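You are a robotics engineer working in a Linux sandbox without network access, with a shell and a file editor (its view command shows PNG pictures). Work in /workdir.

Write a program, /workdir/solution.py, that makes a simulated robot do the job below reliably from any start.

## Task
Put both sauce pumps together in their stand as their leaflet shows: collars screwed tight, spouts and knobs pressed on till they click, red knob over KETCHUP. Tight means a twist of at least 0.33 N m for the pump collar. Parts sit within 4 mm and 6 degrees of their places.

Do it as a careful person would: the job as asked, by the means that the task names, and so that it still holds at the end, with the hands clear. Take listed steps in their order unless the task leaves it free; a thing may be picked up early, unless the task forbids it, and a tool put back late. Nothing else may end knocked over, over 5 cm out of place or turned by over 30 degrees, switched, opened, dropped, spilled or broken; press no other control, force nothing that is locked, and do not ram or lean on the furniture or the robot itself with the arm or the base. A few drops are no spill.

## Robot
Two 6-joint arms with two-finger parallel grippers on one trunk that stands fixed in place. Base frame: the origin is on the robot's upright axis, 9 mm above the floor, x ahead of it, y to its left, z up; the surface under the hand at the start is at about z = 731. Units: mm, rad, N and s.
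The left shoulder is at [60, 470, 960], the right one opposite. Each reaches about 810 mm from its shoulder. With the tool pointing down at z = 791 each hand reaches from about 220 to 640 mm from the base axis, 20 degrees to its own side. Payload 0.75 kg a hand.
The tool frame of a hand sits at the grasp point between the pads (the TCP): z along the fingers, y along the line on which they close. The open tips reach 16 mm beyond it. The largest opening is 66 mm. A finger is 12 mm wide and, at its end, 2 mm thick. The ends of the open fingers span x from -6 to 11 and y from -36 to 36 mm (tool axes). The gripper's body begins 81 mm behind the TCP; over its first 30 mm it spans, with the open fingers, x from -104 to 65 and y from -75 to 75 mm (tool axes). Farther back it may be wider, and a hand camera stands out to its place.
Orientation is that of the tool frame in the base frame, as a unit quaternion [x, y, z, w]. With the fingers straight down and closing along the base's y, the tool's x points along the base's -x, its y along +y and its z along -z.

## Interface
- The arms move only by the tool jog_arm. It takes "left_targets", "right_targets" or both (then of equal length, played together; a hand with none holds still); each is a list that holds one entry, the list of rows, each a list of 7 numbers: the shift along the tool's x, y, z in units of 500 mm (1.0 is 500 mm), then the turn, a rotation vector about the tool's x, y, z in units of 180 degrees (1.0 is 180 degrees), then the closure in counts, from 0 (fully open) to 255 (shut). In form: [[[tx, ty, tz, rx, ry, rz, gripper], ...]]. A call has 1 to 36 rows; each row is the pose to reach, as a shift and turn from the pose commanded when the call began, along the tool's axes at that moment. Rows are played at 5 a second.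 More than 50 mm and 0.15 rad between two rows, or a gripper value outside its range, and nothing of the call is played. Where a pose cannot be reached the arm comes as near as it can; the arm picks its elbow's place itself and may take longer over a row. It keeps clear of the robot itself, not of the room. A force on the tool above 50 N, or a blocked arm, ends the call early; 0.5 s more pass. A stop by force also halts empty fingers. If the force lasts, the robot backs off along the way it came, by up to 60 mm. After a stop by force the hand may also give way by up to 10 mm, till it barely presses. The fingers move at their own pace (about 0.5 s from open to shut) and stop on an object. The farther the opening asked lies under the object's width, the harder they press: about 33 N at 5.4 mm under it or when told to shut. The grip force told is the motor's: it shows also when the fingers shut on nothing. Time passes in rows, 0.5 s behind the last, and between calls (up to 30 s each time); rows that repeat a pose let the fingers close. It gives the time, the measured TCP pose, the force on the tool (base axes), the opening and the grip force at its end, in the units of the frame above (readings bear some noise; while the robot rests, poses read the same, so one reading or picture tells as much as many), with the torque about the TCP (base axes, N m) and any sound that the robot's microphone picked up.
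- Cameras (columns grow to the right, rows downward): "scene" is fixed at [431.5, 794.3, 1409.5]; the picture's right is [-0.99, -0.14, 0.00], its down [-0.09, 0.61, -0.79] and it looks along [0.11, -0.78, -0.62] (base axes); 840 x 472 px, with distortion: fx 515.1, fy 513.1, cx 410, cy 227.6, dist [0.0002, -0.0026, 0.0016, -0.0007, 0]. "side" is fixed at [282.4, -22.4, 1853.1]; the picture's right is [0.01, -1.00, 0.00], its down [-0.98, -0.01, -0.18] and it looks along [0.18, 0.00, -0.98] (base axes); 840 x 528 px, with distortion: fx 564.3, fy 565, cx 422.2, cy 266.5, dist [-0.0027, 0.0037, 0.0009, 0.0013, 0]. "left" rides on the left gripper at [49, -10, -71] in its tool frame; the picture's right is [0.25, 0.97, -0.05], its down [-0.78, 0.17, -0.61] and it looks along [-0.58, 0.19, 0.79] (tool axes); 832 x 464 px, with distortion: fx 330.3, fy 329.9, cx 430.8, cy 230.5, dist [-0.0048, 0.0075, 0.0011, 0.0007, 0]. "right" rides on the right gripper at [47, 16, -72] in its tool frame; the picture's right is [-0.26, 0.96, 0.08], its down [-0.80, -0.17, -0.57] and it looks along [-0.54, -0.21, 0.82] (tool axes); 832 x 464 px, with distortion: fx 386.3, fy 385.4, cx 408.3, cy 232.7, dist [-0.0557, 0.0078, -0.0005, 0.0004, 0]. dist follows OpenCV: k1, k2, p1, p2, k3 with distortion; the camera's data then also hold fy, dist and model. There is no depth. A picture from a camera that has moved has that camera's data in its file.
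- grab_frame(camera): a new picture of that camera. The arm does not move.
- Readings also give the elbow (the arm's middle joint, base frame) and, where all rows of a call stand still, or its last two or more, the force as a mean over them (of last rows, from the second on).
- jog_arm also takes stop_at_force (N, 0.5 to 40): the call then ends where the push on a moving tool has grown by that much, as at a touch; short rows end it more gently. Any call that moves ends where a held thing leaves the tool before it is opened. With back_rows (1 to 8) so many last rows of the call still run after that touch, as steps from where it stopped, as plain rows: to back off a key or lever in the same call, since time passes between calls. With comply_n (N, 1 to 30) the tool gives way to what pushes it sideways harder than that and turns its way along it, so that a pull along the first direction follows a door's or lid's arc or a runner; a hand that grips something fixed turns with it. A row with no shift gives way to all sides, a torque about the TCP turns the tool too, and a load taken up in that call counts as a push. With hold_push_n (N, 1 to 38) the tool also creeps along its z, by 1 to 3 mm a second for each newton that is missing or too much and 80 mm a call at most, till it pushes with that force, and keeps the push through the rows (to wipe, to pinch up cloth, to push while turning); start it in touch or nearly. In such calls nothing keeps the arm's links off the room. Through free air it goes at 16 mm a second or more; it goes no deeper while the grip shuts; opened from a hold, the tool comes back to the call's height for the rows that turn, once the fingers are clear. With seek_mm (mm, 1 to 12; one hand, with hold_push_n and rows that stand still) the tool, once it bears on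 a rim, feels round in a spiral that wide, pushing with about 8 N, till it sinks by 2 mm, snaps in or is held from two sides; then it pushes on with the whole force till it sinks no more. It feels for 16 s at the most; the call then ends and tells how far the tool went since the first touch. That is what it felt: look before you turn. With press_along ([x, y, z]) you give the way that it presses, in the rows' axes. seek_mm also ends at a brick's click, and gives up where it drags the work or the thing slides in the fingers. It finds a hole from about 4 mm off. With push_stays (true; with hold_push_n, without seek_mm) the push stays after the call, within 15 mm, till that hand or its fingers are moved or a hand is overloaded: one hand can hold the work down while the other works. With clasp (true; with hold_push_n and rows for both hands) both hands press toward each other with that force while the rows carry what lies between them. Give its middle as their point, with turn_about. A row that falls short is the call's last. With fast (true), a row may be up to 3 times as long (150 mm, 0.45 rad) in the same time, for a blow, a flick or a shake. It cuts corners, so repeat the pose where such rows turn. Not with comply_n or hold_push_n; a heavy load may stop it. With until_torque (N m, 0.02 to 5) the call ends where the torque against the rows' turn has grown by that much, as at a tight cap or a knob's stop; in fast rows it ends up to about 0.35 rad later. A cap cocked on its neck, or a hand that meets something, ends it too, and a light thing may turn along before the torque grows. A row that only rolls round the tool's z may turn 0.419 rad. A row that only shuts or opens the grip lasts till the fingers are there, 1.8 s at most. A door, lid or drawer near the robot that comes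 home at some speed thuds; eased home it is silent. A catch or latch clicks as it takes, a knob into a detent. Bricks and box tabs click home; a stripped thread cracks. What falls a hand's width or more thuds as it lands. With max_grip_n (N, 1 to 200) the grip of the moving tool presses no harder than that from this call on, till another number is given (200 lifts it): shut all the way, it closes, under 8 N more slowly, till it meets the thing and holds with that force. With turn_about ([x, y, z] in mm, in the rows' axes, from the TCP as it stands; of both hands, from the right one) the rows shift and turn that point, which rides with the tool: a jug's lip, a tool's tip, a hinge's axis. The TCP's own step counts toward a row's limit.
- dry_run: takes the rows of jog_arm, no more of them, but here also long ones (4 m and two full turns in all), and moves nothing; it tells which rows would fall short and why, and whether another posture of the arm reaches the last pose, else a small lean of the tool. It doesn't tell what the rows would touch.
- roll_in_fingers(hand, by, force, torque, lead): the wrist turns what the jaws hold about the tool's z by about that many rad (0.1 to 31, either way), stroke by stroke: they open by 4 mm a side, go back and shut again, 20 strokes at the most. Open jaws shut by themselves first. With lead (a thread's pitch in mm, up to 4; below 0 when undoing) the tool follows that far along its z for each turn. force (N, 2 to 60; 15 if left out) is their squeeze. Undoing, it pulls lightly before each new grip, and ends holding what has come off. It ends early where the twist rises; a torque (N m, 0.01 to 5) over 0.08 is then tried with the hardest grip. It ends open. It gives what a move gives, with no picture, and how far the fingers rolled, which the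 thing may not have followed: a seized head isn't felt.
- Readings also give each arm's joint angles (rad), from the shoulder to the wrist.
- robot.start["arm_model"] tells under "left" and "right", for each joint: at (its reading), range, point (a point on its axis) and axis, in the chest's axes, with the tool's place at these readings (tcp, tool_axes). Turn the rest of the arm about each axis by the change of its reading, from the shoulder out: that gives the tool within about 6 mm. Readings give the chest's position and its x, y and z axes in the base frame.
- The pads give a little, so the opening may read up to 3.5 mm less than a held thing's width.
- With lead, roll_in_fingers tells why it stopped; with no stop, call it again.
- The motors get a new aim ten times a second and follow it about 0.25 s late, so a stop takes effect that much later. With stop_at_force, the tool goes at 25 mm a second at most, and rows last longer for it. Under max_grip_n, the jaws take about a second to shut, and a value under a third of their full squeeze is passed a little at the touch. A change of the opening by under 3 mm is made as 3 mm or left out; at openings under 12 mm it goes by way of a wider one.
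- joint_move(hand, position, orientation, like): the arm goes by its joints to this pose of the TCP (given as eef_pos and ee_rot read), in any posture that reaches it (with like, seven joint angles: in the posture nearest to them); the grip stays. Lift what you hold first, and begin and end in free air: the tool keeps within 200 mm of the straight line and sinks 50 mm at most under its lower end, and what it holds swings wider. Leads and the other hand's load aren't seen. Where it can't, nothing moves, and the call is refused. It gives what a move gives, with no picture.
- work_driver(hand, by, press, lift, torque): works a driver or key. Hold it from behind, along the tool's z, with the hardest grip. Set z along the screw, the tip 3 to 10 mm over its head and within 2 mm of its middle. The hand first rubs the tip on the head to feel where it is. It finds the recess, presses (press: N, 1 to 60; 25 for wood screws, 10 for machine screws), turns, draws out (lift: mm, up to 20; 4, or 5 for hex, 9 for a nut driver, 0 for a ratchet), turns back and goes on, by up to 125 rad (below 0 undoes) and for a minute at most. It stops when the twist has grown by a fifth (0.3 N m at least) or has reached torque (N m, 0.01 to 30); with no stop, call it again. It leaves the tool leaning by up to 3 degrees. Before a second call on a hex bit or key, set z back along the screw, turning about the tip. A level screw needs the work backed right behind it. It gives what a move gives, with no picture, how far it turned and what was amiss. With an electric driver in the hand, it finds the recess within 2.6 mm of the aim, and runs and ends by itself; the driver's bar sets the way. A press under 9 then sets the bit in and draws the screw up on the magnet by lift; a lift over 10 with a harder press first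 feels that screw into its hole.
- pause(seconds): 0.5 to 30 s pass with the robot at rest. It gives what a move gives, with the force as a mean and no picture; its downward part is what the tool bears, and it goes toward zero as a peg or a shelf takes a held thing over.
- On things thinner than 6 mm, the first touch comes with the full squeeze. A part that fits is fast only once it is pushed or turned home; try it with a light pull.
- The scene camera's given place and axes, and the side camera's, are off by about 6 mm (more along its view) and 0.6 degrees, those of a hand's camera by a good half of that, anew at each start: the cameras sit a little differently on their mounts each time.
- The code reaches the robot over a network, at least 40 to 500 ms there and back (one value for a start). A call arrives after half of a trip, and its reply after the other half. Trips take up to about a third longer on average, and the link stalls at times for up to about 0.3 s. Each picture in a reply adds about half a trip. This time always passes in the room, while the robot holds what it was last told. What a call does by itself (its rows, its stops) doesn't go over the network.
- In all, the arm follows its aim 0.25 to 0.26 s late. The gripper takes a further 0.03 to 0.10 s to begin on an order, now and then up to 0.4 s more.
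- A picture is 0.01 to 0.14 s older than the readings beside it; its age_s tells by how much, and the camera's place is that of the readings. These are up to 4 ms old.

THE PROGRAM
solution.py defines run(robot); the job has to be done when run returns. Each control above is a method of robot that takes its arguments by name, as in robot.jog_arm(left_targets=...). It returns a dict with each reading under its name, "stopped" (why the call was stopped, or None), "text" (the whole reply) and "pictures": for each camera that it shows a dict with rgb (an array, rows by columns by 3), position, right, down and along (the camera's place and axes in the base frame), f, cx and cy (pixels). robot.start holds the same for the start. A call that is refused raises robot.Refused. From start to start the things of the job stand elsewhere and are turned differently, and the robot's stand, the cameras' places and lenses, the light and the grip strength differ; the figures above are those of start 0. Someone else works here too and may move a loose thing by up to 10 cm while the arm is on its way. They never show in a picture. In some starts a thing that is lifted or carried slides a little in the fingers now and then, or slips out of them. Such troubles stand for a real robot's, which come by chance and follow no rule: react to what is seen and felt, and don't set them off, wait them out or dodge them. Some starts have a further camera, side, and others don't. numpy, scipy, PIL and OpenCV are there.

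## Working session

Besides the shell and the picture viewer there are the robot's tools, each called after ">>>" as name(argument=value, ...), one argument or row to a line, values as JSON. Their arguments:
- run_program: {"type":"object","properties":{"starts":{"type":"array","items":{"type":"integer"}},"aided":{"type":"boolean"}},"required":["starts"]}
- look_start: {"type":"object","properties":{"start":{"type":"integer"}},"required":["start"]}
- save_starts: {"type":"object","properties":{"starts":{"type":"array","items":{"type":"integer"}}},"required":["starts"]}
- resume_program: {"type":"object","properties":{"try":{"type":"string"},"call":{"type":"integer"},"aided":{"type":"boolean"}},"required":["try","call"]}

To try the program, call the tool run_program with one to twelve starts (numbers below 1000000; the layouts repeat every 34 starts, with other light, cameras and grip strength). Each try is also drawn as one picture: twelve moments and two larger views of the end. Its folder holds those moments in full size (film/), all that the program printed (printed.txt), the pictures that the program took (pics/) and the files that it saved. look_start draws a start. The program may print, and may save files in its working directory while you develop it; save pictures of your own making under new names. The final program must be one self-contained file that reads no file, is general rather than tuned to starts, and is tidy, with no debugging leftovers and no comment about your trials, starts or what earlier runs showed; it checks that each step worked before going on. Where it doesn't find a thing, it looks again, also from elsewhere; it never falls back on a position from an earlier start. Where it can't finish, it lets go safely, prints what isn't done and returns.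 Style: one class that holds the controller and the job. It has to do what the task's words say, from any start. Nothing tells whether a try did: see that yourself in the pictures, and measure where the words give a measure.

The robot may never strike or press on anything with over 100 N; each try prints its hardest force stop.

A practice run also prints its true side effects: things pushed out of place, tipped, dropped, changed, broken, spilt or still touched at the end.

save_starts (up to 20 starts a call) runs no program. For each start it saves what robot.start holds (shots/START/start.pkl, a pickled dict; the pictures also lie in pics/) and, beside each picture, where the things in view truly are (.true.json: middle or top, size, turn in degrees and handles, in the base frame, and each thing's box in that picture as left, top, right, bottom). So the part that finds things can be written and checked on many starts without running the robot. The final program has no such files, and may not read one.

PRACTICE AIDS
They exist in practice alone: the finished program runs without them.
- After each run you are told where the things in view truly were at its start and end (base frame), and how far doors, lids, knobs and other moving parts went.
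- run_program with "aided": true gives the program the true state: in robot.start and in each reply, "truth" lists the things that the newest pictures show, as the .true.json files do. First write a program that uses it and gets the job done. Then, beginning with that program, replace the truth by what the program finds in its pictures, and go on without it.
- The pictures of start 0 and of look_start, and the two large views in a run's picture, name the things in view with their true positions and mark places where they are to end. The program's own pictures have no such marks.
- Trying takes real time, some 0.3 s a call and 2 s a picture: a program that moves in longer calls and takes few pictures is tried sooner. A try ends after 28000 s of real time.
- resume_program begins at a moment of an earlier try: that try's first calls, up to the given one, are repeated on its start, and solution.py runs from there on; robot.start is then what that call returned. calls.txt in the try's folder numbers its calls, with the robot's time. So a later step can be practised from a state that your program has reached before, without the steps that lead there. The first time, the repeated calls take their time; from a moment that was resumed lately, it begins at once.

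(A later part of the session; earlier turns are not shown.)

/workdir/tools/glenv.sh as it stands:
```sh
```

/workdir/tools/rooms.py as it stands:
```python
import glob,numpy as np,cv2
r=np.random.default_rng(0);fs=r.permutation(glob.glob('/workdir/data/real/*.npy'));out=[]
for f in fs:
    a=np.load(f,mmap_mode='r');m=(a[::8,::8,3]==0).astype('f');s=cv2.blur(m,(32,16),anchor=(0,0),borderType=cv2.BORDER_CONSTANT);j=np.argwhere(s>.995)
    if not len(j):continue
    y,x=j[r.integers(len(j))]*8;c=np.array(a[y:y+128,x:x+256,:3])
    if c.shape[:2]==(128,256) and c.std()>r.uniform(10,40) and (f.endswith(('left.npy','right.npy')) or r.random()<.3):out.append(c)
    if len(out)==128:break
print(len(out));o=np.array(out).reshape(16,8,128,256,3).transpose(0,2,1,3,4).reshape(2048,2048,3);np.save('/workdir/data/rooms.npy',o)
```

```bash
cd /workdir && tail -n +301 code/h_job.py; cat code/z_end.py
```

```text
        kind, berth = part.kind, self.berth(part.kind, part.bay)
        self.stir(berth.host)
        shows = self.inspect(part, *cameras)
        if kind.name in HIDDEN:
            astray = (self.find(part, self.views[-len(cameras):]) > PLAIN
                      and norm((self.pose_of(part) - self.over(berth, kind.mouth))[:3, 3]) < 150)
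            T = self.pose_in(berth, part) if astray else berth.T
        else:
            T = self.pose_in(berth, part) if shows or self.find(part, self.views[-len(cameras):]) else None
        if T is None:
            self.hang(part, self.mat, (2, 2, 2, 1, 1, 1))
            self.seated.pop((kind.name, part.bay)).bay = None
            raise RuntimeError(f"the {kind.name} is not in its place")
        part.T, part.parent, part.known = T, berth.host, True
        part.home = {"plunger": T[2, 3] - kind.seat[2] < 2, "collar": False}.get(kind.name, not kind.pushes or self.clicks > part.clicks)

    def press(self, arm, home, most):
        """Pushes the tool down to a pose, harder whenever it is held up, until a click is heard or the push is at its most."""
        def height():
            return (self.pose_of(arm.tool) - home)[2, 3]

        clicks, force, lead = self.clicks, 4, 0
        while self.clicks == clicks and height() > 0 and force <= most:
            was = height()
            self.glide(arm, shifted(home, max(was - lead, 0) * Z), 3, -force * Z)
            force, lead = (force, 5) if was - height() > 1.5 else (force + 6, 0)
        self.glide(arm, shifted(home, height() * Z), push=0 * Z)

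    def push_home(self, part):
        """Presses a push fit that has been put in: a plunger down on its spring, the others until they click."""
        kind, pushes = part.kind, part.kind.pushes
        costs = [self.holds(arm, part, self.pose_of(part)[None], self.grips_of(pushes), pushes.openings, 35)[0][0]
                 + pushes.costs for arm in self.arms]
        if not np.isfinite(np.min(costs)):
            raise RuntimeError(f"the {kind.name} cannot be reached")
        hand, number = np.unravel_index(np.argmin(costs), np.shape(costs))
        arm = self.arms[hand]
        tool, cameras = self.approach(arm, part, pushes, number), [arm.hand]
        if kind.name == "spout":
            cameras = self.onlookers(arm, self.pose_of(part)[:3, 3] + 30 * Z, self.reach(arm, np.array([tool, backed(tool, 42)]))[0])
        self.open_to(arm, 0)
        self.point_ahead(arm, part, cameras)
        self.press(arm, shifted(self.pose_of(arm.tool), (kind.seat[2] - part.T[2, 3] - 8) * Z), 46)
        self.withdraw(arm)
        self.loosen(part, (2, 2, 2, .7, .7, 3))
        self.check_seat(part, *cameras)

    def widest_swing(self, collar):
        """The arm, the grip and the first and last azimuth of the widest swing round a collar's axis."""
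        axis, found = pose(at=self.over(self.berth(collar.kind, collar.bay), 4)[:3, 3]), []
        for arm, (tips, *_) in itertools.product(self.arms, grips((0, 0, 15), 0, tilts=range(20, 91, 5), beyond=10, play=0)):
            grip = stretched(tips, self.scale) @ pose(at=-TIPS)
            azimuths = np.arctan2(*(axis[:3, 3] - arm.shoulder)[1::-1]) + np.arange(70, -71, -4) * DEG
            tools = axis @ pose(about(Z, azimuths)) @ grip
            q, margin = self.reach(arm, tools, BENT)
            room = self.room(shifted(tools, -4 * Z), hand_balls(58 * self.scale), self.obstacles(collar), 9).min(0)
            ends = np.flatnonzero(np.diff(np.r_[False, (margin > .02) & (q[:, 4] > .27) & (room > 2), False]))
            found += [(b - a + q[a:b, 4].min(), Record(arm=arm, grip=grip, first=azimuths[a], last=azimuths[b - 1]))
                      for a, b in ends.reshape(-1, 2) if b - a > 4]
        if not found:
            raise RuntimeError("the collar cannot be reached")
        return max(found, key=lambda swing: swing[0])[1]

    def screw(self, collar):
        """Turns a collar down, stroke by stroke, until it is tight.

        It is run down with so light a grip that the fingers slide at the thread's end, before the stand would turn along.
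        When it resists or sinks no more, the full grip turns it by small steps and the twist is read after each.
        """
        swing, pivot = self.widest_swing(collar), self.pose_of(collar)[:3, 3]
        arm, first, last = swing.arm, swing.first, swing.last

        def tool_at(azimuth):
            return pose(about(Z, azimuth), pivot) @ swing.grip

        def height():
            return collar.T[2, 3] - collar.kind.seat[2]

        def sweep(start, end, squeeze=0):
            arm.opening, arm.squeeze = 0 if squeeze else 58 * self.scale, squeeze or FULL_SQUEEZE
            self.drive(arm, self.trace(arm, tool_at(start + (end - start) * eased(abs(end - start) / .115))),
                       -2 * Z if squeeze else None)
            self.robot.say("sweep", round((end - start) / DEG), squeeze, arm.moment[2], arm.force, arm.width, gap(tool_at(end), self.pose_of(arm.tool))[2:] / ([DEG] + [1] * 3))
            return arm.moment[2]

        def wrench(start):
            twists = []
            while len(twists) < (8 if max(twists, default=0) > .22 else 3) and max(twists, default=0) < VERY_TIGHT:
                twists.append(sweep(start, start - 2.5 * DEG, FULL_SQUEEZE))
                start -= 2.5 * DEG
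            return start, max(twists) > TIGHT

        arm.opening, arm.release = 58 * self.scale, np.array([58])
        middle = np.clip(np.arctan2(*(pivot - arm.shoulder)[1::-1]), last + 15 * DEG, first - 10 * DEG)
        self.make_room(arm, self.reach(arm, tool_at(np.linspace(first, last, 5)), BENT)[0])
        self.travel(arm, self.reach(arm, backed(tool_at(middle), 30), BENT)[0])
        self.look(arm.hand)
        pivot, azimuth, turned, heights, stalled, tight = self.pose_of(collar)[:3, 3], middle, 0, {}, False, False
        self.close_in(arm, tool_at(middle), 1.3)
        while turned < 10 * np.pi and not tight:
            heights[turned] = height()
            if height() < 2.2:
                first, last = min(first, middle + 36 * DEG), max(last, middle - 30 * DEG)
            sweep(azimuth, first)
            twist, azimuth, turned = sweep(first, last, 24 if stalled else 12), last, turned + first - last
            strain = twist + norm(gap(tool_at(last), self.pose_of(arm.tool))[3:5]) / 30
            self.stir(collar.parent)
            self.loosen(collar, (1, 1, 0, .5, .5, 1.2))
            self.look(arm.hand)
            pivot[2] = self.pose_of(collar)[2, 3]
            stalled = any(turned - then > 2.5 and was - height() < .45 for then, was in heights.items())
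            self.robot.say("collar", round(turned / 2 / np.pi, 2), collar.T[:3, 3] - collar.kind.seat, self.pose_of(collar)[:3, 3] - pivot, collar.fit, "stand", self.stand.T[:2, 3], round(heading(self.stand.T) / DEG, 1))
            if height() < 3 and (stalled or strain > .17 + .06 * height()):
                sweep(last, middle + 10 * DEG)
                azimuth, tight = wrench(middle + 10 * DEG)
        self.withdraw(arm)
        self.loosen(self.stand, (0, 0, 2, 3, 3, 0), .5)
        self.loosen(collar, (1.5, 1.5, 0, .7, .7, 2))
        self.check_seat(collar, arm.hand)
        collar.home = tight and height() < 3

    def choose(self, berth):
        """The loose part for a berth: one that already lies on it, else the one on its side, or the knob in its colour.

        A ball or spring that was lost right over the barrel and shows nowhere has fallen in.
        """
        def distance(part):
            return norm((self.pose_of(part) - self.over(berth))[:2, 3])

        def merit(part):
            if berth.kind.name == "knob":
                return (part.red if part.known else .3) * berth.bay * self.ketchup
            return part.known, distance(part) < 50, part.T[1, 3] * berth.bay

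        parts = self.loose(berth.kind.name)
        for part in parts:
            if not part.known:
                may_be_in = berth.kind.name in HIDDEN and distance(part) < 12
                if not self.seek(part) and may_be_in:
                    part.T, part.known = self.in_frame(self.mat, self.over(berth)), True
        part = max(parts, key=merit)
        if not part.known or any(other.picks and not other.known for other in parts):
            raise RuntimeError(f"the {berth.kind.name} is not to be seen")
        return part

    def neighbour(self, part, poses, within):
        """The other loose part that comes nearest to a part at some poses, if within so many mm."""
        balls = np.insert(part.kind.cloud * self.scale, 3, 0, axis=1)
        others = [other for other in self.parts[1:] if other.parent is self.mat and other.known and other is not part
                  and other.misses < 2]
        gaps = [self.room(poses, balls, [(other.shape, self.pose_of(other), self.scale)], within).min() for other in others]
        return others[np.argmin(gaps)] if min(gaps, default=within) < within else None

    def in_the_way(self, part, berth):
        return self.neighbour(part, np.array([self.over(berth, height) for height in (0, berth.kind.mouth)]), 8)

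    def take(self, part, goals):
        """Picks a part up with the grip that suits its way to one of some poses."""
        part.picks, part.misses = part.picks + 1, part.misses + 1
        plan = self.plan(part, goals, 2 + 2 * part.picks)
        if not np.isfinite(plan.cost):
            part.known = False
            raise RuntimeError(f"the {part.kind.name} cannot be reached")
        plan.arm.spot = plan.spot
        self.pick(plan.arm, part, plan.grip)
        part.misses = 0

    def fetch(self, berth):
        """Picks up the part for a berth, unless it turns out to lie there; first, what lies in the way."""
        part, kind = self.choose(berth), berth.kind
        T, part.clicks, self.wanted = self.pose_in(berth, part), self.clicks, part
        if T is not None:
            part.home = kind.proud < 3
            return self.seat(part, berth, T)
        for other in self.parts[1:]:
            if self.troubled and other.doubted and other.bay is None and other is not part:
                self.seek(other)
        self.troubled = False
        other = self.in_the_way(part, berth) or part.misses > 2 and self.neighbour(part, self.pose_of(part)[None], 35)
        return self.take(other, self.spots(other)) if other else self.take(part, self.over(berth, kind.drop)[None])

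    def loose(self, name):
        return [part for part in self.parts if part.shape == name and part.bay is None]

    def free_ball(self):
        """One step toward getting a ball out from behind the stand, where no hand reaches; tells whether none is there.

        It is nudged along with the foot of a barrel, which can be done only until the lids are on.
        """
        arm = max(self.arms, key=lambda arm: bool(arm.held))
        for part in self.loose("ball") + self.loose("barrel"):
            if not (part.known or arm.held):
                self.seek(part)
        ball = next((ball for ball in self.loose("ball") if ball.known and ball.T[0, 3] > 55 and abs(ball.T[1, 3]) < 128), None)
        if arm.held and (not ball or arm.spot is not None or arm.tries > 2):
            arm.tries += 1
            return self.set_down(arm, self.spots(arm.held) if arm.spot is None or arm.tries > 2 else arm.spot[None])
        if not ball:
            return True
        way = unit((np.array([85, np.copysign(170, ball.T[1, 3]), 0]) - ball.T[:3, 3]) * [1, 1, 0])
        start, end = (self.in_world(self.mat, pose(at=np.maximum(ball.T[:3, 3] + by * way, (78, -999, 4)))) for by in (-32, 5))
        if not arm.held:
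            return self.take(min(self.loose("barrel"), key=lambda part: (part.misses, norm(part.T[:3, 3] - ball.T[:3, 3]))), start[None])
        arm.tries += 1
        place, postures = self.carry(arm, start[None], 45)
        cameras = self.onlookers(arm, self.pose_of(ball)[:3, 3] + 8 * Z, postures, 40)
        self.check_held(arm, *cameras)
        tool = nearest_like(arm.held.kind, place, self.pose_of(arm.held)) @ inverse(arm.held.T)
        self.close_in(arm, tool, 1.5, 7)
        self.glide(arm, shifted(tool, (end - start)[:3, 3]), 2.5)
        self.glide(arm, shifted(tool, 45 * Z))
        arm.tries = 0
        self.look(*self.cameras)
        self.find(ball, self.views[-len(self.cameras):])
        return False

    def advance(self, berth):
        """One step toward having a part home in a berth, from the state that things are in; tells whether it is home."""
        kind, key = berth.kind, (berth.kind.name, berth.bay)
        part, place = self.seated.get(key), self.over(berth, kind.mouth)[:3, 3]
        arm = min(self.arms, key=lambda arm: (not arm.held, norm(place - arm.shoulder)))
        if arm.held:
            arm.tries += 1
            if arm.tries > 2 or arm.held is not self.wanted or self.in_the_way(arm.held, berth):
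                self.set_down(arm, self.spots(arm.held))
            elif arm.spot is None:
                self.insert(arm, berth)
            else:
                self.set_down(arm, arm.spot[None])
        elif not part:
            self.fetch(berth)
        elif kind.name == "collar":
            self.screw(part)
        elif kind.pushes and self.clicks == part.clicks:
            self.push_home(part)
        elif self.watch(arm, place, rise=50):
            self.check_seat(part, arm.hand)
        return key in self.seated and self.seated[key].home

    def leave(self):
        """Lays down what the hands still hold and takes them clear."""
        for arm in self.arms:
            if arm.held:
                self.set_down(arm, self.spots(arm.held))
            self.park(arm)
        return True

    def persist(self, times, step, *arguments):
        """Repeats a step until it tells that it is done, clearing up after each trouble."""
        troubles = RuntimeError, ValueError, self.robot.Refused
        for _ in range(times):
            try:
                if step(*arguments):
                    return True
            except troubles as trouble:
                print("Trouble:", str(trouble)[:80])
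                with contextlib.suppress(*troubles):
                    self.recover()
        return False

    def steps(self):
        """The kinds of part and their bays, in the leaflet's order."""
        return [(kind, bay) for kind in KINDS.values() for bay in sorted(kind.bays, key=lambda bay: bay * self.mat.T[1, 3])]

    def put_in(self, kind, bay):
        if kind.name == "lid" and len(self.loose("lid")) == 2:
            self.persist(24, self.free_ball)
        return self.persist(30, self.advance, self.berth(kind, bay))

    def run(self):
        ready = self.persist(4, self.survey)
        left = list(itertools.dropwhile(lambda step: ready and self.put_in(*step), self.steps()))
        if ready and not self.persist(4, self.leave):
            print("The hands could not be taken clear.")
        print("Not done: " + ", ".join(kind.name for kind, _ in left) if left else "Both pumps are put together.")

def run(robot):
    PumpAssembly(robot).run()
```

```bash
cd /workdir && . tools/env.sh && sed -i 's/^print(len(out));/out=(out+[c[:,::-1] for c in out[::-1]]*2)[:128];/' tools/rooms.py && python tools/rooms.py && (bgrun /tmp/s1.log env PLACE=1 python tools/synth.py 41 14; bgrun /tmp/s2.log sh -c "SMALL=1 python tools/synth.py 42 7; python tools/synth.py 43 7"); sleep 30; cat /tmp/s1.log /tmp/s2.log; cat tools/dev.py; cat dev.json
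```

```text
"""Development wrapper: logs calls, looks and states. Options in /workdir/dev.json."""
import sys,os,json,pickle,gzip,time,glob,traceback,shutil,functools,numpy as np
sys.path[:0]=['/workdir/build']
import sol
from sol import *
np.set_printoptions(precision=1,suppress=True,linewidth=170)
def desc(T):z=T[:3,2];return f'{T[:3,3]} t{np.degrees(np.arccos(np.clip(-z[2],-1,1))):.0f} a{np.degrees(np.arctan2(z[1],z[0])):.0f}'
def pdesc(T):return f'{T[:3,3]} tilt {np.degrees(np.arccos(np.clip(T[2,2],-1,1))):.1f} yaw {np.degrees(heading(T)):.1f}'
def short(v):
    if isinstance(v,Record):
        if hasattr(v,'hand'):return v.hand
        if hasattr(v,'kind'):return f'{v.kind.name}#{getattr(v,"number",v.bay)}'
        if hasattr(v,'name'):return v.name
        if hasattr(v,'number'):return str(v.shape)
        return '{'+' '.join(f'{k}={short(x)}' for k,x in vars(v).items())+'}'
    if isinstance(v,np.ndarray):return desc(v) if v.shape==(4,4) else str(v) if v.size<8 else f'arr{v.shape}'
    if isinstance(v,(tuple,list)):return '('+','.join(short(x) for x in v[:6])+')'
    if isinstance(v,dict):return ','.join(map(str,v))
    if isinstance(v,float):return f'{v:.2f}'
    return str(v)
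def save(c,path):
    d={k:v for k,v in vars(c).items() if k not in('robot','net')}
    with gzip.open(path,'wb',1) as f:pickle.dump(d,f)
def load(path,robot=None,cls=None):
    c=object.__new__(cls or PumpAssembly);vars(c).update(pickle.load(gzip.open(path)));c.robot=robot;c.net=sol.load_net()
    if not hasattr(c,'mat'):
        c.mat,c.stand=c.frames[:2];c.mat.shape,c.stand.shape='mat','stand';c.stand.T=np.eye(4);c.landmarks.pop(1);c.stand.kind,c.stand.bay,c.stand.fit=STAND,None,None;c.parts.insert(0,c.stand);c.surveyed=True;c.clicks=0
        for p in c.seated.values():
            if p.parent is c.mat:p.parent=c.stand
            if p.kind.name in('ball','spring'):p.T=pose(at=KINDS[p.kind.name].seat)
        for a in c.arms:a.squeeze=200;a.last_opening=a.opening
    if not hasattr(c,'moves'):
        c.moves=0
        for v in c.views:v.moves=-1
    if not hasattr(c,'troubled'):c.troubled=False;c.wanted=c.arms[0].held or c.arms[1].held
    for p in c.parts:
        if not hasattr(p,'misses'):p.misses=0;p.doubted=False
        p.kind=KINDS.get(p.kind.name,STAND)
        if not hasattr(p,'home'):p.home=p.bay is not None;p.picks=p.turned=p.clicks=0
    return c
class Logged:
    def __init__(s,robot,n=0):s.r=robot;s.start=robot.start;s.n=n;s.t=robot.start.get('time',0);s.f=open('trace.txt','w',1);s.depth=0;s.log=open('calls.pkl','wb');s.looks=open('looks.pkl','wb');s.pic={};s.truth=None;s.mark=n;s.began=time.time();s.fits={}
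    def say(s,*a):print(f'{s.n:4} {s.t:6.1f} '+' '*s.depth,*a,file=s.f)
    c=None;plan=None
    def drop(s,k):
        """opens the fingers during a carry, once for each entry of OPT drops"""
        arm=next((a for a in (s.c.arms if s.c else []) if a.held and a.hand+'_targets' in k),None)
        if not arm or arm.opening or arm.held.shape not in OPT.get('drops',[]):return False
        if s.plan is None or s.plan[0] is not arm.held:s.plan=[arm.held,np.random.randint(4,42)]
        rows=k[arm.hand+'_targets'][0];at=s.plan[1];s.plan[1]-=len(rows)
        if at>=len(rows) or at>29:return False
        at=max(at,0);rows=(rows+rows[-1:]*3)[:at+3];g=int(max(255-255*(arm.width+12)/66,0))
        k[arm.hand+'_targets']=[rows[:at]+[r[:6]+[g] for r in rows[at:]]+rows[-1:]*4];OPT['drops'].remove(arm.held.shape);s.plan=None;return True
    def __getattr__(s,name):
        def call(**k):
            if s.n-s.mark>OPT.get('patience',130) or time.time()-s.began>60*OPT.get('minutes',70):raise SystemExit('dev limit')
            fake=name=='jog_arm' and s.drop(k)
            try:r=getattr(s.r,name)(**k)
            except s.r.Refused as e:s.say('REFUSED',name,e);raise
            if fake:r['stopped']='stopped: TEST DROP';s.mark=s.n
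            s.n+=1;s.t=r.get('time',s.t)
            for cam in r.get('pictures') or {}:s.pic[cam]=s.n
            if r.get('truth'):s.truth=r['truth']
            pickle.dump((s.n,name,k,{a:b for a,b in r.items() if a!='pictures'}),s.log);s.log.flush()
            ex=[l for l in r['text'].split('\n') if 'ound' in l and 'round' not in l or 'heard' in l or 'microph' in l]
            if r.get('stopped') or ex:s.say('!!',r.get('stopped'),*ex)
            return r
        return s.r.Refused if name=='Refused' else call
QUIET=set('''loose blur neighbour in_the_way take onlookers point_ahead scale add_part listen add_frame loosen size angles base_of pose_of in_world in_frame hang twists belief believe in_sight fit take_in look ground guesses lay note_pose note play drive reach
 cruise trace room obstacles load apart routes grips_of crowding strain holds spots berth over stir check_grip grips_well advance check_held make_room run pictures persist steps seat pose_in fetch lower_in'''.split())
class Dev(PumpAssembly):
    def steps(c):return [(k,b) for k,b in super().steps() if not((k.name,b) in c.seated and c.seated[k.name,b].home) and k.name not in OPT.get('skip',[]) and b*OPT.get('bay',0)>=0]
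    def persist(c,times,step,*a):return True if step==c.survey and c.surveyed else super().persist(times,step,*a)
    def take_in(c,pictures,*a,**k):
        t=time.process_time();r=super().take_in(pictures,*a,**k);R=c.robot
        frames=[(f.shape,c.pose_of(f),c.size(f),getattr(f,'fit',None),f.number,bool(f.parent and f.parent.arm)) for f in c.frames if f.shape and f.known]
        for name,v in zip(pictures,c.views[-len(pictures):]):
            pickle.dump(dict(n=R.pic.get(name,0),name=name,pic={k:x for k,x in pictures[name].items() if k!='rgb'},labels=cv2.imencode('.png',v.labels)[1],C=c.pose_of(v.camera),frames=frames,truth=R.truth,
                             offsets=c.offsets,tools={a.hand:(c.pose_of(a.tool),float(a.width),c.angles(a)) for a in c.arms}),R.looks)
        R.looks.flush();R.fits={p.number:p.fit for p in c.parts};R.say('look',*pictures,f'stand {r:.2f}',' '.join(f'{p.kind.name[:3]}{p.number}:{p.fit:.2f}' for p in c.parts if p.fit is not None and (p.fit<.6 or p.parent.arm or p is getattr(c,'focus',None))),f'({time.process_time()-t:.1f}s)',
                              *[f'held {pdesc(c.pose_of(a.held))}' for a in c.arms if a.held]);return r
def traced(name):
    f=getattr(PumpAssembly,name)
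    def g(c,*a,**k):
        R=c.robot
        if name in OPT.get('keep',['put_in','insert','screw','seek','set_down','pick','push_home','recover']):
            vs=c.views;c.views=[Record(**{**vars(v),'rgb':None}) for v in vs] if c.seated else vs;save(c,f'state_{R.n:04}_{name}.pkl');c.views=vs
        if name=='approach':c.focus=a[1]
        if name in('put_in','screw','push_home'):
            R.mark=R.n;R.say('real',round((time.time()-R.began)/60,1))
            if name=='put_in' and a[0].name==OPT.get('until'):raise SystemExit('dev end')
        leaf=name in('glide','open_to','travel','hop','find','plan','choose','redness','inspect')
        if not leaf and name!='close_in':R.say(name,*map(short,a),*[f'{x}={short(y)}' for x,y in k.items()])
        R.depth+=1;t=time.process_time()
        try:r=f(c,*a,**k)
        except Exception as e:R.say('xx',name,repr(e)[:200]);raise
        finally:R.depth-=1
        t=time.process_time()-t;t=f'({t:.1f}s)' if t>.3 else ''
        if name=='glide':e=gap(a[1],c.pose_of(a[0].tool));R.say(name,a[0].hand,desc(a[1]),'err',e[3:],np.degrees(e[:3]),'F',a[0].force,'Mz',a[0].moment[2],'w',a[0].width,*map(short,k.values()))
        elif name=='open_to':R.say(name,a[0].hand,short(float(a[1])),'->',a[0].width)
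        elif name in('travel','hop'):R.say(name,a[0].hand,desc(c.pose_of(a[0].tool)),'err',gap(links(a[0].shoulder,a[1])[3],c.base_of(a[0].tool))[3:] if a[1:] else '',t)
        elif name=='find':R.say(name,short(a[0]),f'{a[0].fit:.2f}',pdesc(c.pose_of(a[0])),t)
        elif name=='inspect':
            if a[0].fit is not None and a[0].fit!=R.fits.get(a[0].number):R.say('refit',short(a[0]),f'{a[0].fit:.2f}',pdesc(c.pose_of(a[0])),t)
        elif leaf:R.say(name,*map(short,a),'->',short(r),t)
        elif r is not None and name not in('carry',) and not(name in('close_in','watch') and r):R.say(' ->',short(r))
        return r
    return g
OPT=json.load(open('/workdir/dev.json')) if os.path.exists('/workdir/dev.json') else {}
if '_start' in os.getcwd():OPT.update(OPT.get('per',{}).get(os.getcwd().split('_start')[1].split('_')[0],{}))
for n,f in vars(PumpAssembly).items():
    if callable(f) and n not in QUIET and n not in OPT.get('quiet',[]) and not n.startswith('_') and not isinstance(f,staticmethod):setattr(Dev,n,traced(n))
def run(robot):
    t0=time.process_time();open('code.py.txt','w').write(open('/workdir/build/sol.py').read().split('\nWEIGHTS = ')[0])
    if robot.start.get('time',0)>0:
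        here=os.getcwd().split('_start')[1].split('_')[0]
        path=[p for p in OPT['states'] if p.split('_start')[1].split('/')[0].split('_')[0]==here][0];R=Logged(robot,int(path.split('state_')[1][:4]));c=load('/workdir/runs/'+path,R,Dev)
    else:R=Logged(robot);c=Dev(R)
    R.c=c
    try:
        if OPT.get('script'):exec(open('/workdir/'+OPT['script']).read(),{**globals(),'c':c,'R':R})
        else:c.run()
    except SystemExit as e:R.say(e);print(e)
    except Exception:R.say(traceback.format_exc());print(traceback.format_exc()[-400:])
    save(c,f'state_{R.n:04}_end.pkl');print(f'calls {R.n} time {R.t:.0f} cpu {time.process_time()-t0:.0f} seated {len(c.seated)}')
{"minutes": 32, "patience": 260, "per": {"46": {"skip": ["pan", "grate"], "until": "spring"}, "66": {"skip": ["grate"], "until": "spring", "drops": ["pan", "barrel", "ball"]}, "88": {"skip": ["pan", "grate", "barrel", "ball", "spring", "plunger", "collar", "knob"], "script": "tools/s_turn.py"}, "105": {"skip": ["pan", "grate", "barrel", "ball", "spring", "plunger", "collar", "knob"], "drops": ["jar", "lid", "spout"]}}}
```

```bash
cd /workdir && . tools/env.sh && cat tools/s_turn.py tools/truth.py; grep -n "point_ahead\|RAISE\|rouble\|pose_in spout\|heard\|snap" runs/022_start88/trace.txt | cut -c1-170 | tail -50
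```

```text
c.run()
part=c.seated['spout',-1];pushes=part.kind.pushes;R.mark=R.n
costs=[c.holds(a,part,c.pose_of(part)[None],c.grips_of(pushes),pushes.openings,35)[0][0]+pushes.costs for a in c.arms]
h,k=np.unravel_index(np.argmin(costs),np.shape(costs));arm=c.arms[h];tool=c.approach(arm,part,pushes,k);c.open_to(arm,0)
for a in (8,16,0):c.glide(arm,swung(tool,about(Z,a*DEG),c.pose_of(part)[:3,3]),2);c.look(arm.hand)
c.withdraw(arm)
"""python tools/truth.py RUN name[,name] [from to]: changes of the true poses"""
import sys,view,numpy as np
d=view.folder(sys.argv[1]);names=sys.argv[2].split(',');a,b=map(int,(sys.argv[3:]+[0,9999][len(sys.argv[3:]):]));last={}
for n,name,k,r in view.items_of(d+'/calls.pkl'):
    now={}
    for t in r.get('truth') or []:
        if any(x in t['name'] for x in names):
            v=np.r_[t['centre'],t['yaw'],t['tilt']].astype(int);seen=last.get(t['name'],[]);same=[w for w in seen if np.abs(v-w)[:2].max()<2 and v[2]==w[2] and np.abs(v-w)[3:].max()<3];now.setdefault(t['name'],[]).append(same[0] if same else v)
            if not same and a<=n<=b:print(n,t['name'].split()[-1][:4]*(len(names)>1),*v[:3],f'y{v[3]} t{v[4]}',end=' | ')
    for x,v in now.items():last[x]=(v+last.get(x,[]))[:2]
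print()
265: 155  257.6   pose_in spout [   2.3   -3.     0.    10.6  324.6 -103.8] None
325: 181  303.5   pose_in spout [  -1.2   -1.5  -57.3   11.   322.8 -102.4] 0.7777777777777778
366: 218  365.1    point_ahead -0.5 0.25806451612903225
376: 225  376.1     pose_in spout [-1.4 -3.2  0.6 -0.2 -0.2  0.3] 0.375
392: 236  399.4    point_ahead 2.1 0.44036697247706424
395: 239  402.9    point_ahead 0.5 0.4954954954954955
399: 242  407.8      !! None heard: snap
407: 247  412.1     pose_in spout [-0.8 -0.1  1.2 -0.3 -0.2  0.8] 0.5444444444444444
412: 247  412.1   pose_in spout [  -2.1   -1.5   -0.6   18.1 -323.5 -103.8] 0.7755102040816326
437: 268  444.1    point_ahead 0.1 0.48314606741573035
447: 275  453.1     pose_in spout [ 0.  0.  0.  0. -0.  2.] 0.2777777777777778
472: 288  471.8    point_ahead -3.7 0.4948453608247423
475: 291  475.6    point_ahead -0.7 0.4639175257731959
480: 295  481.2      !! None heard: snap
488: 300  486.2     pose_in spout [-0.6 -2.7 -1.1  0.1 -0.4  2. ] 0.5376344086021505
```

```bash
cd /workdir && . tools/env.sh && ts_ 022_88 150 330 120; python tools/truth.py 022_88 spout 150 999;  python tools/truth.py 022_88 stand 0 999; python tools/truth.py 022_88 lid 100 999
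```

```text
150 look R L stand 0.79 lid28:0.83 held [578.6 -143.1 838.8] tilt 0.1 yaw -5.1
151 glide R [595.2 -144.6 866.6] t20 a24 err [0.4 0.2 1.1] F [12.9 7.1 0. ] w 35.6
152 open_to R 53.49 -> 53.6
153 glide R [587.2 -148.5 908.2] t20 a24 err [-0.4 -0.9 -1.1] F [2.7 1.8 -3.4] w 53.6
153 check_seat lid#28 R left
155 look R L stand 0.78 lid28:0.87
155 pose_in lid [-0.1 -0.4 -0.4 0.2 0.2 0.8] 0.8702928870292888
155 real 7.3
155 put_in spout 1
155 pose_in spout [2.3 -3. 0. 10.6 324.6 -103.8] None
155 plan spout#31 arr(1, 4, 4) 4 -> {cost=4.85 arm=left grip=28 spot=None} 
155 pick L spout#31 28
157 hop L [595.5 191.2 919.2] t61 a-21 err [4.1 -1.6 -0.1] 
159 look L stand 0.70 spo31:0.62
160 glide L [594. 273.6 796.7] t51 a-5 err [-0.4 -0.7 0.8] F [-5.2 0.4 3.3] w 33.5
161 look L stand 0.68 spo31:0.68
162 glide L [600.6 272.9 782.2] t51 a-5 err [0.5 -0.3 0.6] F [-4.8 2. 4.6] w 33.5
163 open_to L 0.00 -> 14.8
164 glide L [600.6 272.9 817.2] t51 a-5 err [-0.5 -0.5 -1.5] F [5.6 -2. -5.6] w 14.7
165 look L stand 0.56 spo31:0.51 spr37:0.50 held [608.2 271.4 781.9] tilt 3.6 yaw -6.0
165 insert L spout#1
165 xx carry RuntimeError('the spout sits badly in the hand')
165 xx insert RuntimeError('the spout sits badly in the hand')
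165 recover
165 insert L spout#1
165 xx carry RuntimeError('the spout sits badly in the hand')
165 xx insert RuntimeError('the spout sits badly in the hand')
165 recover
165 set_down L arr(58, 4, 4)
167 hop L [617.6 263. 840.8] t47 a-30 err [2.6 -2.8 8.3] 
170 look L stand 0.41 sta1:0.14 gra24:0.00 spo31:0.55 plu34:0.26 col35:0.19 col36:0.21 spr37:0.37 spr38:0.30 kno40:0.07 
170 find collar#35 0.37 [487.9 -271.9 748. ] tilt 0.1 yaw 46.9
171 glide L [603. 276.9 801.8] t47 a-65 err [1.3 1.5 0.9] F [0.5 0.6 2.5] w 14.7
172 glide L [603. 276.9 801.8] t47 a-65 err [1.4 1.2 1. ] F [-1. 0.6 1.3] w 14.7
173 glide L [603. 276.9 801.8] t47 a-65 err [-0.9 0.2 -0.4] F [-1.7 0.4 2. ] w 14.7
174 look L stand 0.43 sta1:0.02 gra24:0.23 spo31:0.59 plu34:0.11 col36:0.26 spr37:0.45 spr38:0.35 kno40:0.07 held [604.9
175 glide L [603.1 276.8 791.2] t47 a-65 err [1. 0.6 5.2] F [-10.2 2.6 8.6] w 14.7
175 wiggle L [603.1 277. 791.5] t48 a-65
177 look L stand 0.40 sta1:0.02 gra24:0.08 spo31:0.58 plu34:0.18 col35:0.00 col36:0.04 spr37:0.56 kno40:0.00 held [606.3
178 glide L [603.1 277.1 786. ] t47 a-65 err [0.6 0.3 0.8] F [-2.7 -0.3 3.4] w 14.7
179 open_to L 33.77 -> 33.7
180 glide L [595.7 293.3 824.3] t47 a-65 err [-0.2 -1.9 0.3] F [7.2 -1.5 -4.6] w 33.7
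181 look L stand 0.56 sta1:0.35 pan23:0.56 gra24:0.00 spo31:0.78 col35:0.00 col36:0.49 spr37:0.52 spr38:0.47 kno40:0.08
181 pose_in spout [-1.2 -1.5 -57.3 11. 322.8 -102.4] 0.7777777777777778
181 seek grate#24
183 look scene side stand 0.64 pan23:0.59 lid28:0.37 bar29:0.55 spo31:0.76 spo32:0.39 plu34:0.54 spr37:0.56 spr38:0.50
185 look R stand 0.84
185 find grate#24 0.78 [416.5 -327.2 748.2] tilt 2.5 yaw -10.5 
185 plan spout#31 arr(1, 4, 4) 6 -> {cost=2.80 arm=left grip=464 spot=None} 
185 pick L spout#31 464
188 look L stand 0.71 spo31:0.77
189 glide L [597.1 289.2 793.8] t52 a-64 err [0.5 0.4 1.2] F [-5.5 0.5 2.3] w 33.7
190 look L stand 0.68 spo31:0.70
191 glide L [600.3 282.7 779.4] t52 a-65 err [0.4 1.4 0.2] F [-5.4 0.6 2.5] w 33.7
192 glide L [600.3 282.7 779.4] t52 a-65 err [-0. 0. 0.3] F [7.3 0.2 -5. ] w 33.7
193 open_to L 0.00 -> 14.8
194 glide L [600.3 282.7 814.4] t52 a-65 err [-0.8 -0.4 -0.4] F [5.9 -1.4 -5.3] w 14.8
195 look L stand 0.67 sta1:0.47 spo31:0.48 held [605.3 271.7 785.2] tilt 1.9 yaw -62.2
195 insert L spout#1
201 look L R stand 0.66 pan23:0.44 spo31:0.31 bal42:0.06 held [559.7 -36.4 880.1] tilt 1.3 yaw -5.6
201 find ball#42 0.32 [597.8 -509.5 738.1] tilt 0.1 yaw -5.5
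202 glide L [547.4 -33.1 894.9] t53 a-10 err [0.5 1. -0.6] F [9.1 -12.5 -2.4] w 14.8
203 glide L [547.4 -33.1 894.9] t53 a-10 err [0.5 1. -0.6] F [9.3 -13.2 -2.6] w 14.8
204 glide L [547.4 -33.1 894.9] t53 a-10 err [0.4 0.8 -0.6] F [3.2 -3.4 -2.1] w 14.8
205 glide L [547.4 -33.1 894.9] t53 a-10 err [0.5 0.6 -0.2] F [7.9 -11.3 -2.5] w 14.8
207 look L R stand 0.69 pan23:0.57 spo31:0.38 held [560.2 -34.2 865.3] tilt 0.8 yaw -6.4
208 glide L [547.6 -33. 895.2] t52 a-10 err [-0.3 -2.1 3.5] F [2.2 -3.9 -3.2] w 14.8
209 glide L [547.6 -33. 895.2] t52 a-10 err [-0.2 -2.3 3.8] F [-0.8 0.1 1.7] w 14.8
210 glide L [547.6 -33. 895.2] t52 a-10 err [-0.9 -1.2 -0. ] F [-0.4 0.9 0.5] w 14.8
211 glide L [547.6 -33. 895.2] t52 a-10 err [-0.3 0.4 -0.4] F [8.6 -12.9 -3.9] w 14.8
213 look L R stand 0.66 pan23:0.43 spo31:0.28 kno40:0.56 held [559. -34. 865.8] tilt 0.4 yaw -7.0
214 glide L [547.7 -33. 884.5] t52 a-10 err [0.4 0.5 0.5] F [0.4 0.6 3.1] w 14.8
216 look L R stand 0.67 spo31:0.40 kno40:0.50 held [560.6 -34.1 855.6] tilt 2.0 yaw -6.5
218 look L R stand 0.67 spo31:0.26 kno40:0.52
218 point_ahead -0.5 0.25806451612903225
218 press L [547. -33.2 879.5] t52 a-10 10
219 glide L [547. -33.2 885.1] t52 a-10 err [0.3 1.8 -2.9] F [1.2 -0.4 0.6] w 14.8
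220 glide L [547. -33.2 879.5] t52 a-10 err [0.8 0.8 -0.1] F [-1.9 2.6 4.9] w 14.8
221 glide L [547. -33.2 879.4] t52 a-10 err [0.9 0.5 -0. ] F [-5.8 6.7 1.1] w 14.8 [0. 0. 0.]
222 open_to L 33.74 -> 33.8
223 glide L [529.5 -29.4 917. ] t53 a-10 err [0.1 0.2 0.5] F [7.5 -11.1 -2.1] w 33.8
223 check_seat spout#31 L right
225 look L R stand 0.68 pan23:0.41 spo31:0.38 bal42:0.55
225 pose_in spout [-1.4 -3.2 0.6 -0.2 -0.2 0.3] 0.375
225 real 11.0
225 push_home spout#31
225 park left
229 look R stand 0.69 spo31:0.70
230 glide R [546.3 -31.6 914.4] t43 a-8 err [-0.2 0.1 0.5] F [-8.6 -11.5 1.2] w 20.9
231 look R stand 0.74 spo31:0.71
232 glide R [551.8 -32.6 899.6] t44 a-8 err [0.3 0.5 0.9] F [-7.3 -10.2 0.9] w 20.9
234 open_to R 0.00 -> 7.8
236 look R L stand 0.63 spo31:0.44
236 point_ahead 2.1 0.44036697247706424
237 glide R [554.2 -31.7 901.4] t44 a-9 err [-0.3 -0.4 -0.1] F [-8.2 -12.2 -0.6] w 7.8
239 look R L stand 0.65 bar29:0.41 spo31:0.50
239 point_ahead 0.5 0.4954954954954955
239 press R [554.1 -32.3 891.7] t44 a-9 46
240 glide R [554.1 -32.3 901.2] t44 a-9 err [0.5 0.5 -0.5] F [7.9 10.2 5.1] w 7.8
241 glide R [554.1 -32.3 900.7] t44 a-9 err [-0.7 -0.5 -0. ] F [-3.2 -4.6 4.7] w 7.8
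242 !! None heard: snap
242 glide R [554.1 -32.3 900.7] t44 a-9 err [0.4 -0.1 -1.8] F [2.4 5.1 19.1] w 7.8
243 glide R [554.1 -32.3 899. ] t44 a-9 err [0.7 -2. 3.1] F [-2.4 -3.6 -1.9] w 7.8 [0. 0. 0.]
244 open_to R 20.53 -> 20.8
245 glide R [539.5 -30. 941. ] t44 a-9 err [0.9 -0.4 -0.9] F [0.1 0. -4.5] w 20.8
245 check_seat spout#31 R left
247 look R L stand 0.69 spo31:0.54
247 pose_in spout [-0.8 -0.1 1.2 -0.3 -0.2 0.8] 0.5444444444444444
247 real 12.3
247 put_in spout -1
247 pose_in spout [-2.1 -1.5 -0.6 18.1 -323.5 -103.8] 0.7755102040816326
247 plan spout#32 arr(1, 4, 4) 4 -> {cost=1.13 arm=right grip=58 spot=None} 
247 pick R spout#32 58
249 look R stand 0.63 spo32:0.62
250 glide R [534.3 -448.7 798.9] t11 a-1 err [-0.6 -0.7 0.1] F [0.2 0.4 1.3] w 33.8
251 look R stand 0.62 spo32:0.74
252 glide R [535.2 -448.6 783.2] t12 a0 err [0.2 -0.5 0.7] F [1. 0.1 2.9] w 33.8
253 open_to R 0.00 -> 15.0
254 glide R [535.2 -448.6 818.2] t12 a0 err [-1.2 0.9 -2. ] F [-0.3 1.3 -4.5] w 15.0
255 look R stand 0.67 spo32:0.90 held [532.4 -448.6 780.2] tilt 2.0 yaw -4.3
255 insert R spout#-1
259 look R L stand 0.71 spo31:0.51 spo32:0.46 kno40:0.31 held [550.6 -140.3 875.9] tilt 2.7 yaw -5.1
260 glide R [549.7 -139.1 901.2] t11 a4 err [0.1 0.4 0.1] F [-5. -2.4 0.2] w 15.0
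262 look R L stand 0.71 spo31:0.45 spo32:0.41 kno40:0.50 held [549.3 -138.9 864.9] tilt 0.3 yaw -5.7
263 glide R [549.2 -139. 890.7] t11 a4 err [1.9 0.4 6.9] F [10.6 6.6 2.7] w 15.0
263 wiggle R [548.9 -139.1 892.6] t12 a4
266 look R L stand 0.73 lid28:0.59 spo31:0.49 spo32:0.55 kno40:0.45 held [549.3 -139.1 854.5] tilt 0.4 yaw -5.6
268 look R L stand 0.73 spo31:0.54 spo32:0.48 kno40:0.43
268 point_ahead 0.1 0.48314606741573035
268 press R [548.6 -139.1 885.3] t12 a4 10
269 glide R [548.6 -139.1 890.3] t12 a4 err [-1. -0.7 -2.5] F [7.7 5.8 0.9] w 15.0
270 glide R [548.6 -139.1 885.3] t12 a4 err [0. -0.4 -1.1] F [3.5 2.9 9.2] w 15.0
271 glide R [548.6 -139.1 884.2] t12 a4 err [0.6 0.3 0.8] F [11.5 9.4 -0.5] w 15.0 [0. 0. 0.]
272 open_to R 33.74 -> 34.1
273 glide R [544.4 -138.6 926.5] t12 a5 err [1.2 -0. 1. ] F [3.8 4. -1.5] w 34.1
273 check_seat spout#32 R left
275 look R L stand 0.71 spo31:0.35 spo32:0.28 kno40:0.58 bal42:0.52
275 pose_in spout [0. 0. 0. 0. -0. 2.] 0.2777777777777778
275 real 13.8
275 push_home spout#32
277 look R stand 0.71 spo31:0.47 spo32:0.38
278 glide R [545.3 -138.3 913.3] t22 a-9 err [-0.7 -1.8 -3.2] F [-6.3 -6. -0.7] w 20.0
278 xx approach RuntimeError('the way to the spout is blocked')
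278 xx push_home RuntimeError('the way to the spout is blocked')
278 recover
279 glide R [540.9 -139.3 929.7] t22 a-11 err [0.8 -0.5 -0.3] F [0.6 -0.3 -3.6] w 20.0
279 real 14.0
279 push_home spout#32
281 look R stand 0.72 spo31:0.46 spo32:0.45
282 glide R [550. -138.8 912.6] t12 a-11 err [0.1 0.5 1.8] F [0.7 0.4 3. ] w 20.0
283 look R stand 0.71 spo31:0.31 spo32:0.63
284 glide R [551.8 -139.6 896.8] t12 a-11 err [-0.5 -0.3 -0.8] F [-2.9 -2. 1. ] w 20.0
286 open_to R 0.00 -> 15.0
288 look R L stand 0.70 gra24:0.40 spo31:0.33 spo32:0.49 bal42:0.46
288 point_ahead -3.7 0.4948453608247423
289 glide R [551.7 -140.2 895.5] t12 a-9 err [0.4 0.5 0. ] F [5.5 5.4 -0.6] w 15.0
291 look R L stand 0.72 gra24:0.56 spo31:0.30 spo32:0.46 bal42:0.52
291 point_ahead -0.7 0.4639175257731959
291 press R [552.1 -139.9 885. ] t12 a-9 46
292 glide R [552.1 -139.9 895.4] t12 a-9 err [-0.3 0.1 0. ] F [2.1 1.1 1.2] w 15.0
293 glide R [552.1 -139.9 895.4] t12 a-9 err [-0.1 0.1 -0.7] F [8.2 6.5 10. ] w 15.0
294 glide R [552.1 -139.9 894.7] t12 a-9 err [-0.4 0. -0.3] F [-0.3 -0.3 13. ] w 15.0
295 !! None heard: snap
295 glide R [552.1 -139.9 894.4] t12 a-9 err [-1.1 0.5 -11.8] F [-2.9 -2.8 15. ] w 15.1
296 glide R [552.1 -139.9 882.6] t12 a-9 err [-0.7 0.3 0.3] F [11.9 8.9 -1.7] w 15.0 [0. 0. 0.]
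297 open_to R 21.00 -> 20.9
298 glide R [548. -139.9 924.9] t12 a-9 err [0. -0.5 -0.2] F [0.1 -0.5 -4.3] w 20.9
298 check_seat spout#32 R left
300 look R L stand 0.72 gra24:0.54 spo31:0.51 spo32:0.54 bal42:0.57
300 pose_in spout [-0.6 -2.7 -1.1 0.1 -0.4 2. ] 0.5376344086021505
300 leave
300 park left
301 park right
304 look R stand 0.74 spo31:0.53 spo32:0.52
305 glide R [548.7 -139.7 916.6] t13 a-8 err [1. -1. 0.9] F [0.1 1. 2.5] w 20.9
306 look R stand 0.69 spo31:0.34 spo32:0.57
307 glide R [550.3 -139.9 900.5] t13 a-8 err [0.5 0.4 0.9] F [1.7 1. 2.6] w 20.9
308 open_to R 0.00 -> 8.1
309 glide R [550.3 -139.6 900.5] t13 a0 err [-0. -0.3 -0.2] F [10.8 8.6 0.4] w 8.1
310 look R stand 0.65 lid28:0.04 spo32:0.07
311 glide R [550.2 -139.4 900.5] t13 a8 err [0.5 -0.9 -0. ] F [11.1 9.5 1. ] w 8.1
312 look R stand 0.64 lid28:0.08 spo31:0.46 spo32:0.00
313 glide R [550.3 -139.9 900.5] t13 a-8 err [0.5 0.9 -0.2] F [-1.6 -1.7 0.1] w 7.9
314 look R stand 0.63 lid28:0.28 spo31:0.34 spo32:0.03
315 open_to R 20.53 -> 20.9
316 glide R [546.9 -138.9 942. ] t13 a-7 err [0.2 -1.3 0.6] F [-0.2 -0.1 -3.4] w 20.9
164  571 281 808 y-95 t4 | 166  579 280 824 y-99 t4 | 167  590 285 831 y-120 t2 | 168  590 305 804 y-155 t1 | 171  586 307 795 y-154 t1 | 173  584 306 793 y-154 t1 | 175  585 306 789 y-154 t1 | 176  585 306 783 y-154 t1 | 178  585 306 779 y-154 t1 | 179  584 307 776 y-153 t2 | 193  583 305 777 y-150 t1 | 194  583 305 811 y-150 t1 | 196  585 156 958 y63 t84 | 197  539 -7 947 y-81 t19 | 198  529 -27 908 y-95 t1 | 202  528 -24 892 y-96 t1 | 205  528 -25 893 y-96 t0 | 208  527 -27 897 y-96 t0 | 210  527 -26 893 y-96 t0 | 211  527 -24 893 y-96 t0 | 214  528 -25 883 y-96 t0 | 219  527 -24 880 y-96 t1 | 220  527 -25 878 y-96 t0 | 222  525 -24 875 y-95 t5 | 234  525 -24 877 y-93 t4 | 237  525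 -24 876 y-95 t4 | 243  524 -26 879 y-95 t1 | 244  524 -24 876 y-95 t0 | 

101  331 -63 751 y-95 t0 | 113  332 -62 752 y-95 t0 | 114  331 -64 784 y-95 t0 | 116  378 33 940 y-84 t26 | 117  435 76 923 y-75 t24 | 118  586 -33 870 y-96 t0 | 122  587 -32 859 y-96 t0 | 125  587 -32 852 y-96 t0 | 129  587 -32 851 y-96 t0 | 139  628 -392 791 y-103 t0 | 141  576 -136 868 y-94 t1 | 145  578 -137 860 y-94 t0 | 148  578 -136 852 y-95 t0 | 151  578 -136 851 y-95 t0 | 164  585 -31 851 y-96 t0 | 164  576 -135 851 y-95 t0 | 241  583 -31 851 y-96 t0 | 243  582 -32 854 y-96 t1 | 244  582 -30 851 y-96 t0 | 296  576 -136 852 y-95 t0 | 297  576 -136 851 y-95 t0 | 309  576 -134 851 y-91 t0 | 311  576 -135 852 y-91 t1 | 313  576 -136 851 y-97 t0 | 
```

```bash
cd /workdir && . tools/env.sh && ts_ 022_105 20 75 150; python tools/truth.py 022_105 jar 0 999; ls data/syn*
```

```text
20 look R stand 0.55
22 look R stand 0.73
22 find pan#23 0.89 [483.7 221.4 746.1] tilt 0.0 yaw 2.3
22 find grate#24 0.80 [498.2 -254.1 745.9] tilt 0.0 yaw 2.6
22 find jar#25 0.76 [681.4 146.8 746.1] tilt 0.0 yaw 90.2
22 find jar#26 0.73 [699.5 -200. 746. ] tilt 0.0 yaw -4.6
22 find lid#27 0.83 [684.8 275.4 746.1] tilt 0.0 yaw 165.1
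22 find lid#28 0.86 [708.9 -317.3 745.9] tilt 0.0 yaw 102.3
22 find barrel#29 0.73 [616. -185.7 746. ] tilt 0.0 yaw -164.1
22 find barrel#30 0.81 [602.9 141.7 746.1] tilt 0.0 yaw -38.5
22 find spout#31 0.67 [627.6 326.6 756.5] tilt 92.0 yaw 15.1
22 find spout#32 0.63 [616. -354.5 754.4] tilt 86.8 yaw 117.2
22 find plunger#33 0.64 [605.2 -266.9 745.9] tilt 0.0 yaw -21.6
22 find plunger#34 0.53 [445.3 33.9 747.2] tilt 94.3 yaw 3.8
22 find collar#35 0.83 [545. 136.8 746.1] tilt 0.0 yaw -123.9
22 find collar#36 0.68 [472.8 -138.7 746. ] tilt 0.0 yaw -158.6
22 find spring#37 0.79 [584.1 275.6 745.6] tilt 0.0 yaw 57.5
22 find spring#38 0.70 [574.9 -316.3 745.5] tilt 0.0 yaw 173.9
22 redness knob#39 33 -> 0.15 
22 find knob#39 0.86 [550.8 233.5 746.1] tilt 0.0 yaw 63.2
22 redness knob#40 33 -> 0.48 
22 find knob#40 0.73 [555.6 -271.7 745.9] tilt 0.0 yaw 141.4
22 find ball#41 0.66 [468.4 346.2 746.2] tilt 0.0 yaw 2.3
22 find ball#42 0.70 [543.1 -400.6 746.7] tilt 0.0 yaw 2.3
22 redness stand#1 8 1 -> 0.55 
22 redness stand#1 8 -1 -> 0.11 
22 real 1.4
22 put_in jar 1
22 pose_in jar [-0. 0. 87.9 64.1 123.5 -8.2] 0.7607361963190185
22 plan jar#25 arr(1, 4, 4) 4 -> {cost=7.20 arm=left grip=24 spot=None} 
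22 pick L jar#25 24
24 look L stand 0.82 jar25:0.95
25 glide L [669.4 100.8 853.2] t50 a0 err [-1.1 -0.3 -1.3] F [-11.6 8.4 2.4] w 13.3
26 look L stand 0.71 sta1:0.59 jar25:0.88
27 glide L [676.4 100.6 838.8] t50 a0 err [-0.9 0. -1.1] F [-11.5 8.8 2.2] w 13.3
28 open_to L 0.00 -> 1.8
29 glide L [676.4 100.6 873.8] t50 a0 err [-0.8 -0. -1.7] F [-0.8 1.2 -4.3] w 1.8
30 look L stand 0.66 jar25:0.64 held [680.4 147. 780.7] tilt 0.7 yaw -90.3
30 insert L jar#1
31 !! stopped: TEST DROP
31 xx travel RuntimeError('the L arm was stopped: TEST DROP')
31 xx carry RuntimeError('the L arm was stopped: TEST DROP')
31 xx insert RuntimeError('the L arm was stopped: TEST DROP')
31 recover
32 open_to L 13.46 -> 13.0
33 hop L [578.1 32.4 933.4] t51 a-88 err [-2.6 3.9 -0.4] 
34 glide L [577.4 50.4 974.1] t51 a-88 err [-3.2 -1.1 -4.4] F [0.7 -0.5 -4.2] w 13.0
34 seek jar#25
36 look scene side stand 0.70 spo32:0.43 plu33:0.45 plu34:0.39 col36:0.47 spr38:0.49 bal42:0.58
38 look L stand 0.78
38 find jar#25 0.41 [739.1 -10. 756.1] tilt 11.8 yaw 84.8
40 look L stand 0.75
40 look_round left
42 look L stand 0.81
44 look L stand 0.79 spo31:0.52
46 look L stand 0.83
48 look L stand 0.80
50 look L stand 0.57 sta1:0.39 jar26:0.03 bar30:0.48
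52 look L stand 0.76
54 look L stand 0.73
54 look_round right
55 hop R [557.4 -376.8 957.4] t13 a-172 err [0.2 3.2 -1.1] 
57 look R stand 0.77 plu33:0.43
59 look R stand 0.71 col36:0.57 bal42:0.00
61 look R stand 0.76
63 look R stand 0.77
65 look R stand 0.72
67 look L stand 0.75
67 find jar#25 0.41 [737.8 -54.5 759.7] tilt 15.0 yaw 70.1
67 pose_in jar [-15.5 3.5 67.3 108.6 -76.9 4.3] 0.4146341463414634
67 plan jar#25 arr(1, 4, 4) 6 -> {cost=inf arm=left grip=0 spot=None} 
67 recover
67 seek jar#25
69 look scene side stand 0.73 jar26:0.59 plu34:0.52 spr38:0.52
71 look R stand 0.77
73 look L stand 0.80
73 find jar#25 0.40 [740.3 -55. 761.3] tilt 17.3 yaw 76.0
73 pose_in jar [-18.4 -2.1 73. 102.8 -79.3 5.1] 0.4
73 plan jar#25 arr(1, 4, 4) 8 -> {cost=inf arm=left grip=0 spot=None} 
73 recover
73 seek jar#25
75 look scene side stand 0.69 jar26:0.48 plu33:0.55 plu34:0.44 spr38:0.55 bal41:0.41
1  685 145 789 y180 t0 | 1  700 -201 789 y85 t0 | 28  685 145 790 y180 t0 | 29  685 145 823 y180 t0 | 31  630 29 841 y92 t43 | 229  701 -203 790 y85 t1 | 230  701 -202 823 y85 t0 | 231  701 -202 824 y85 t0 | 232  360 -89 798 y-178 t2 | 234  366 -89 784 y-178 t6 | 235  366 -86 780 y-178 t0 | 246  364 -84 810 y-178 t1 | 248  649 28 863 y90 t13 | 248  634 17 949 y-91 t16 | 249  648 25 864 y90 t16 | 249  635 17 949 y-87 t28 | 251  645 21 865 y92 t22 | 251  626 5 948 y-88 t23 | 252  633 28 841 y92 t47 | 252  398 -8 785 y115 t90 | ls: cannot access 'data/syn*': No such file or directory
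```

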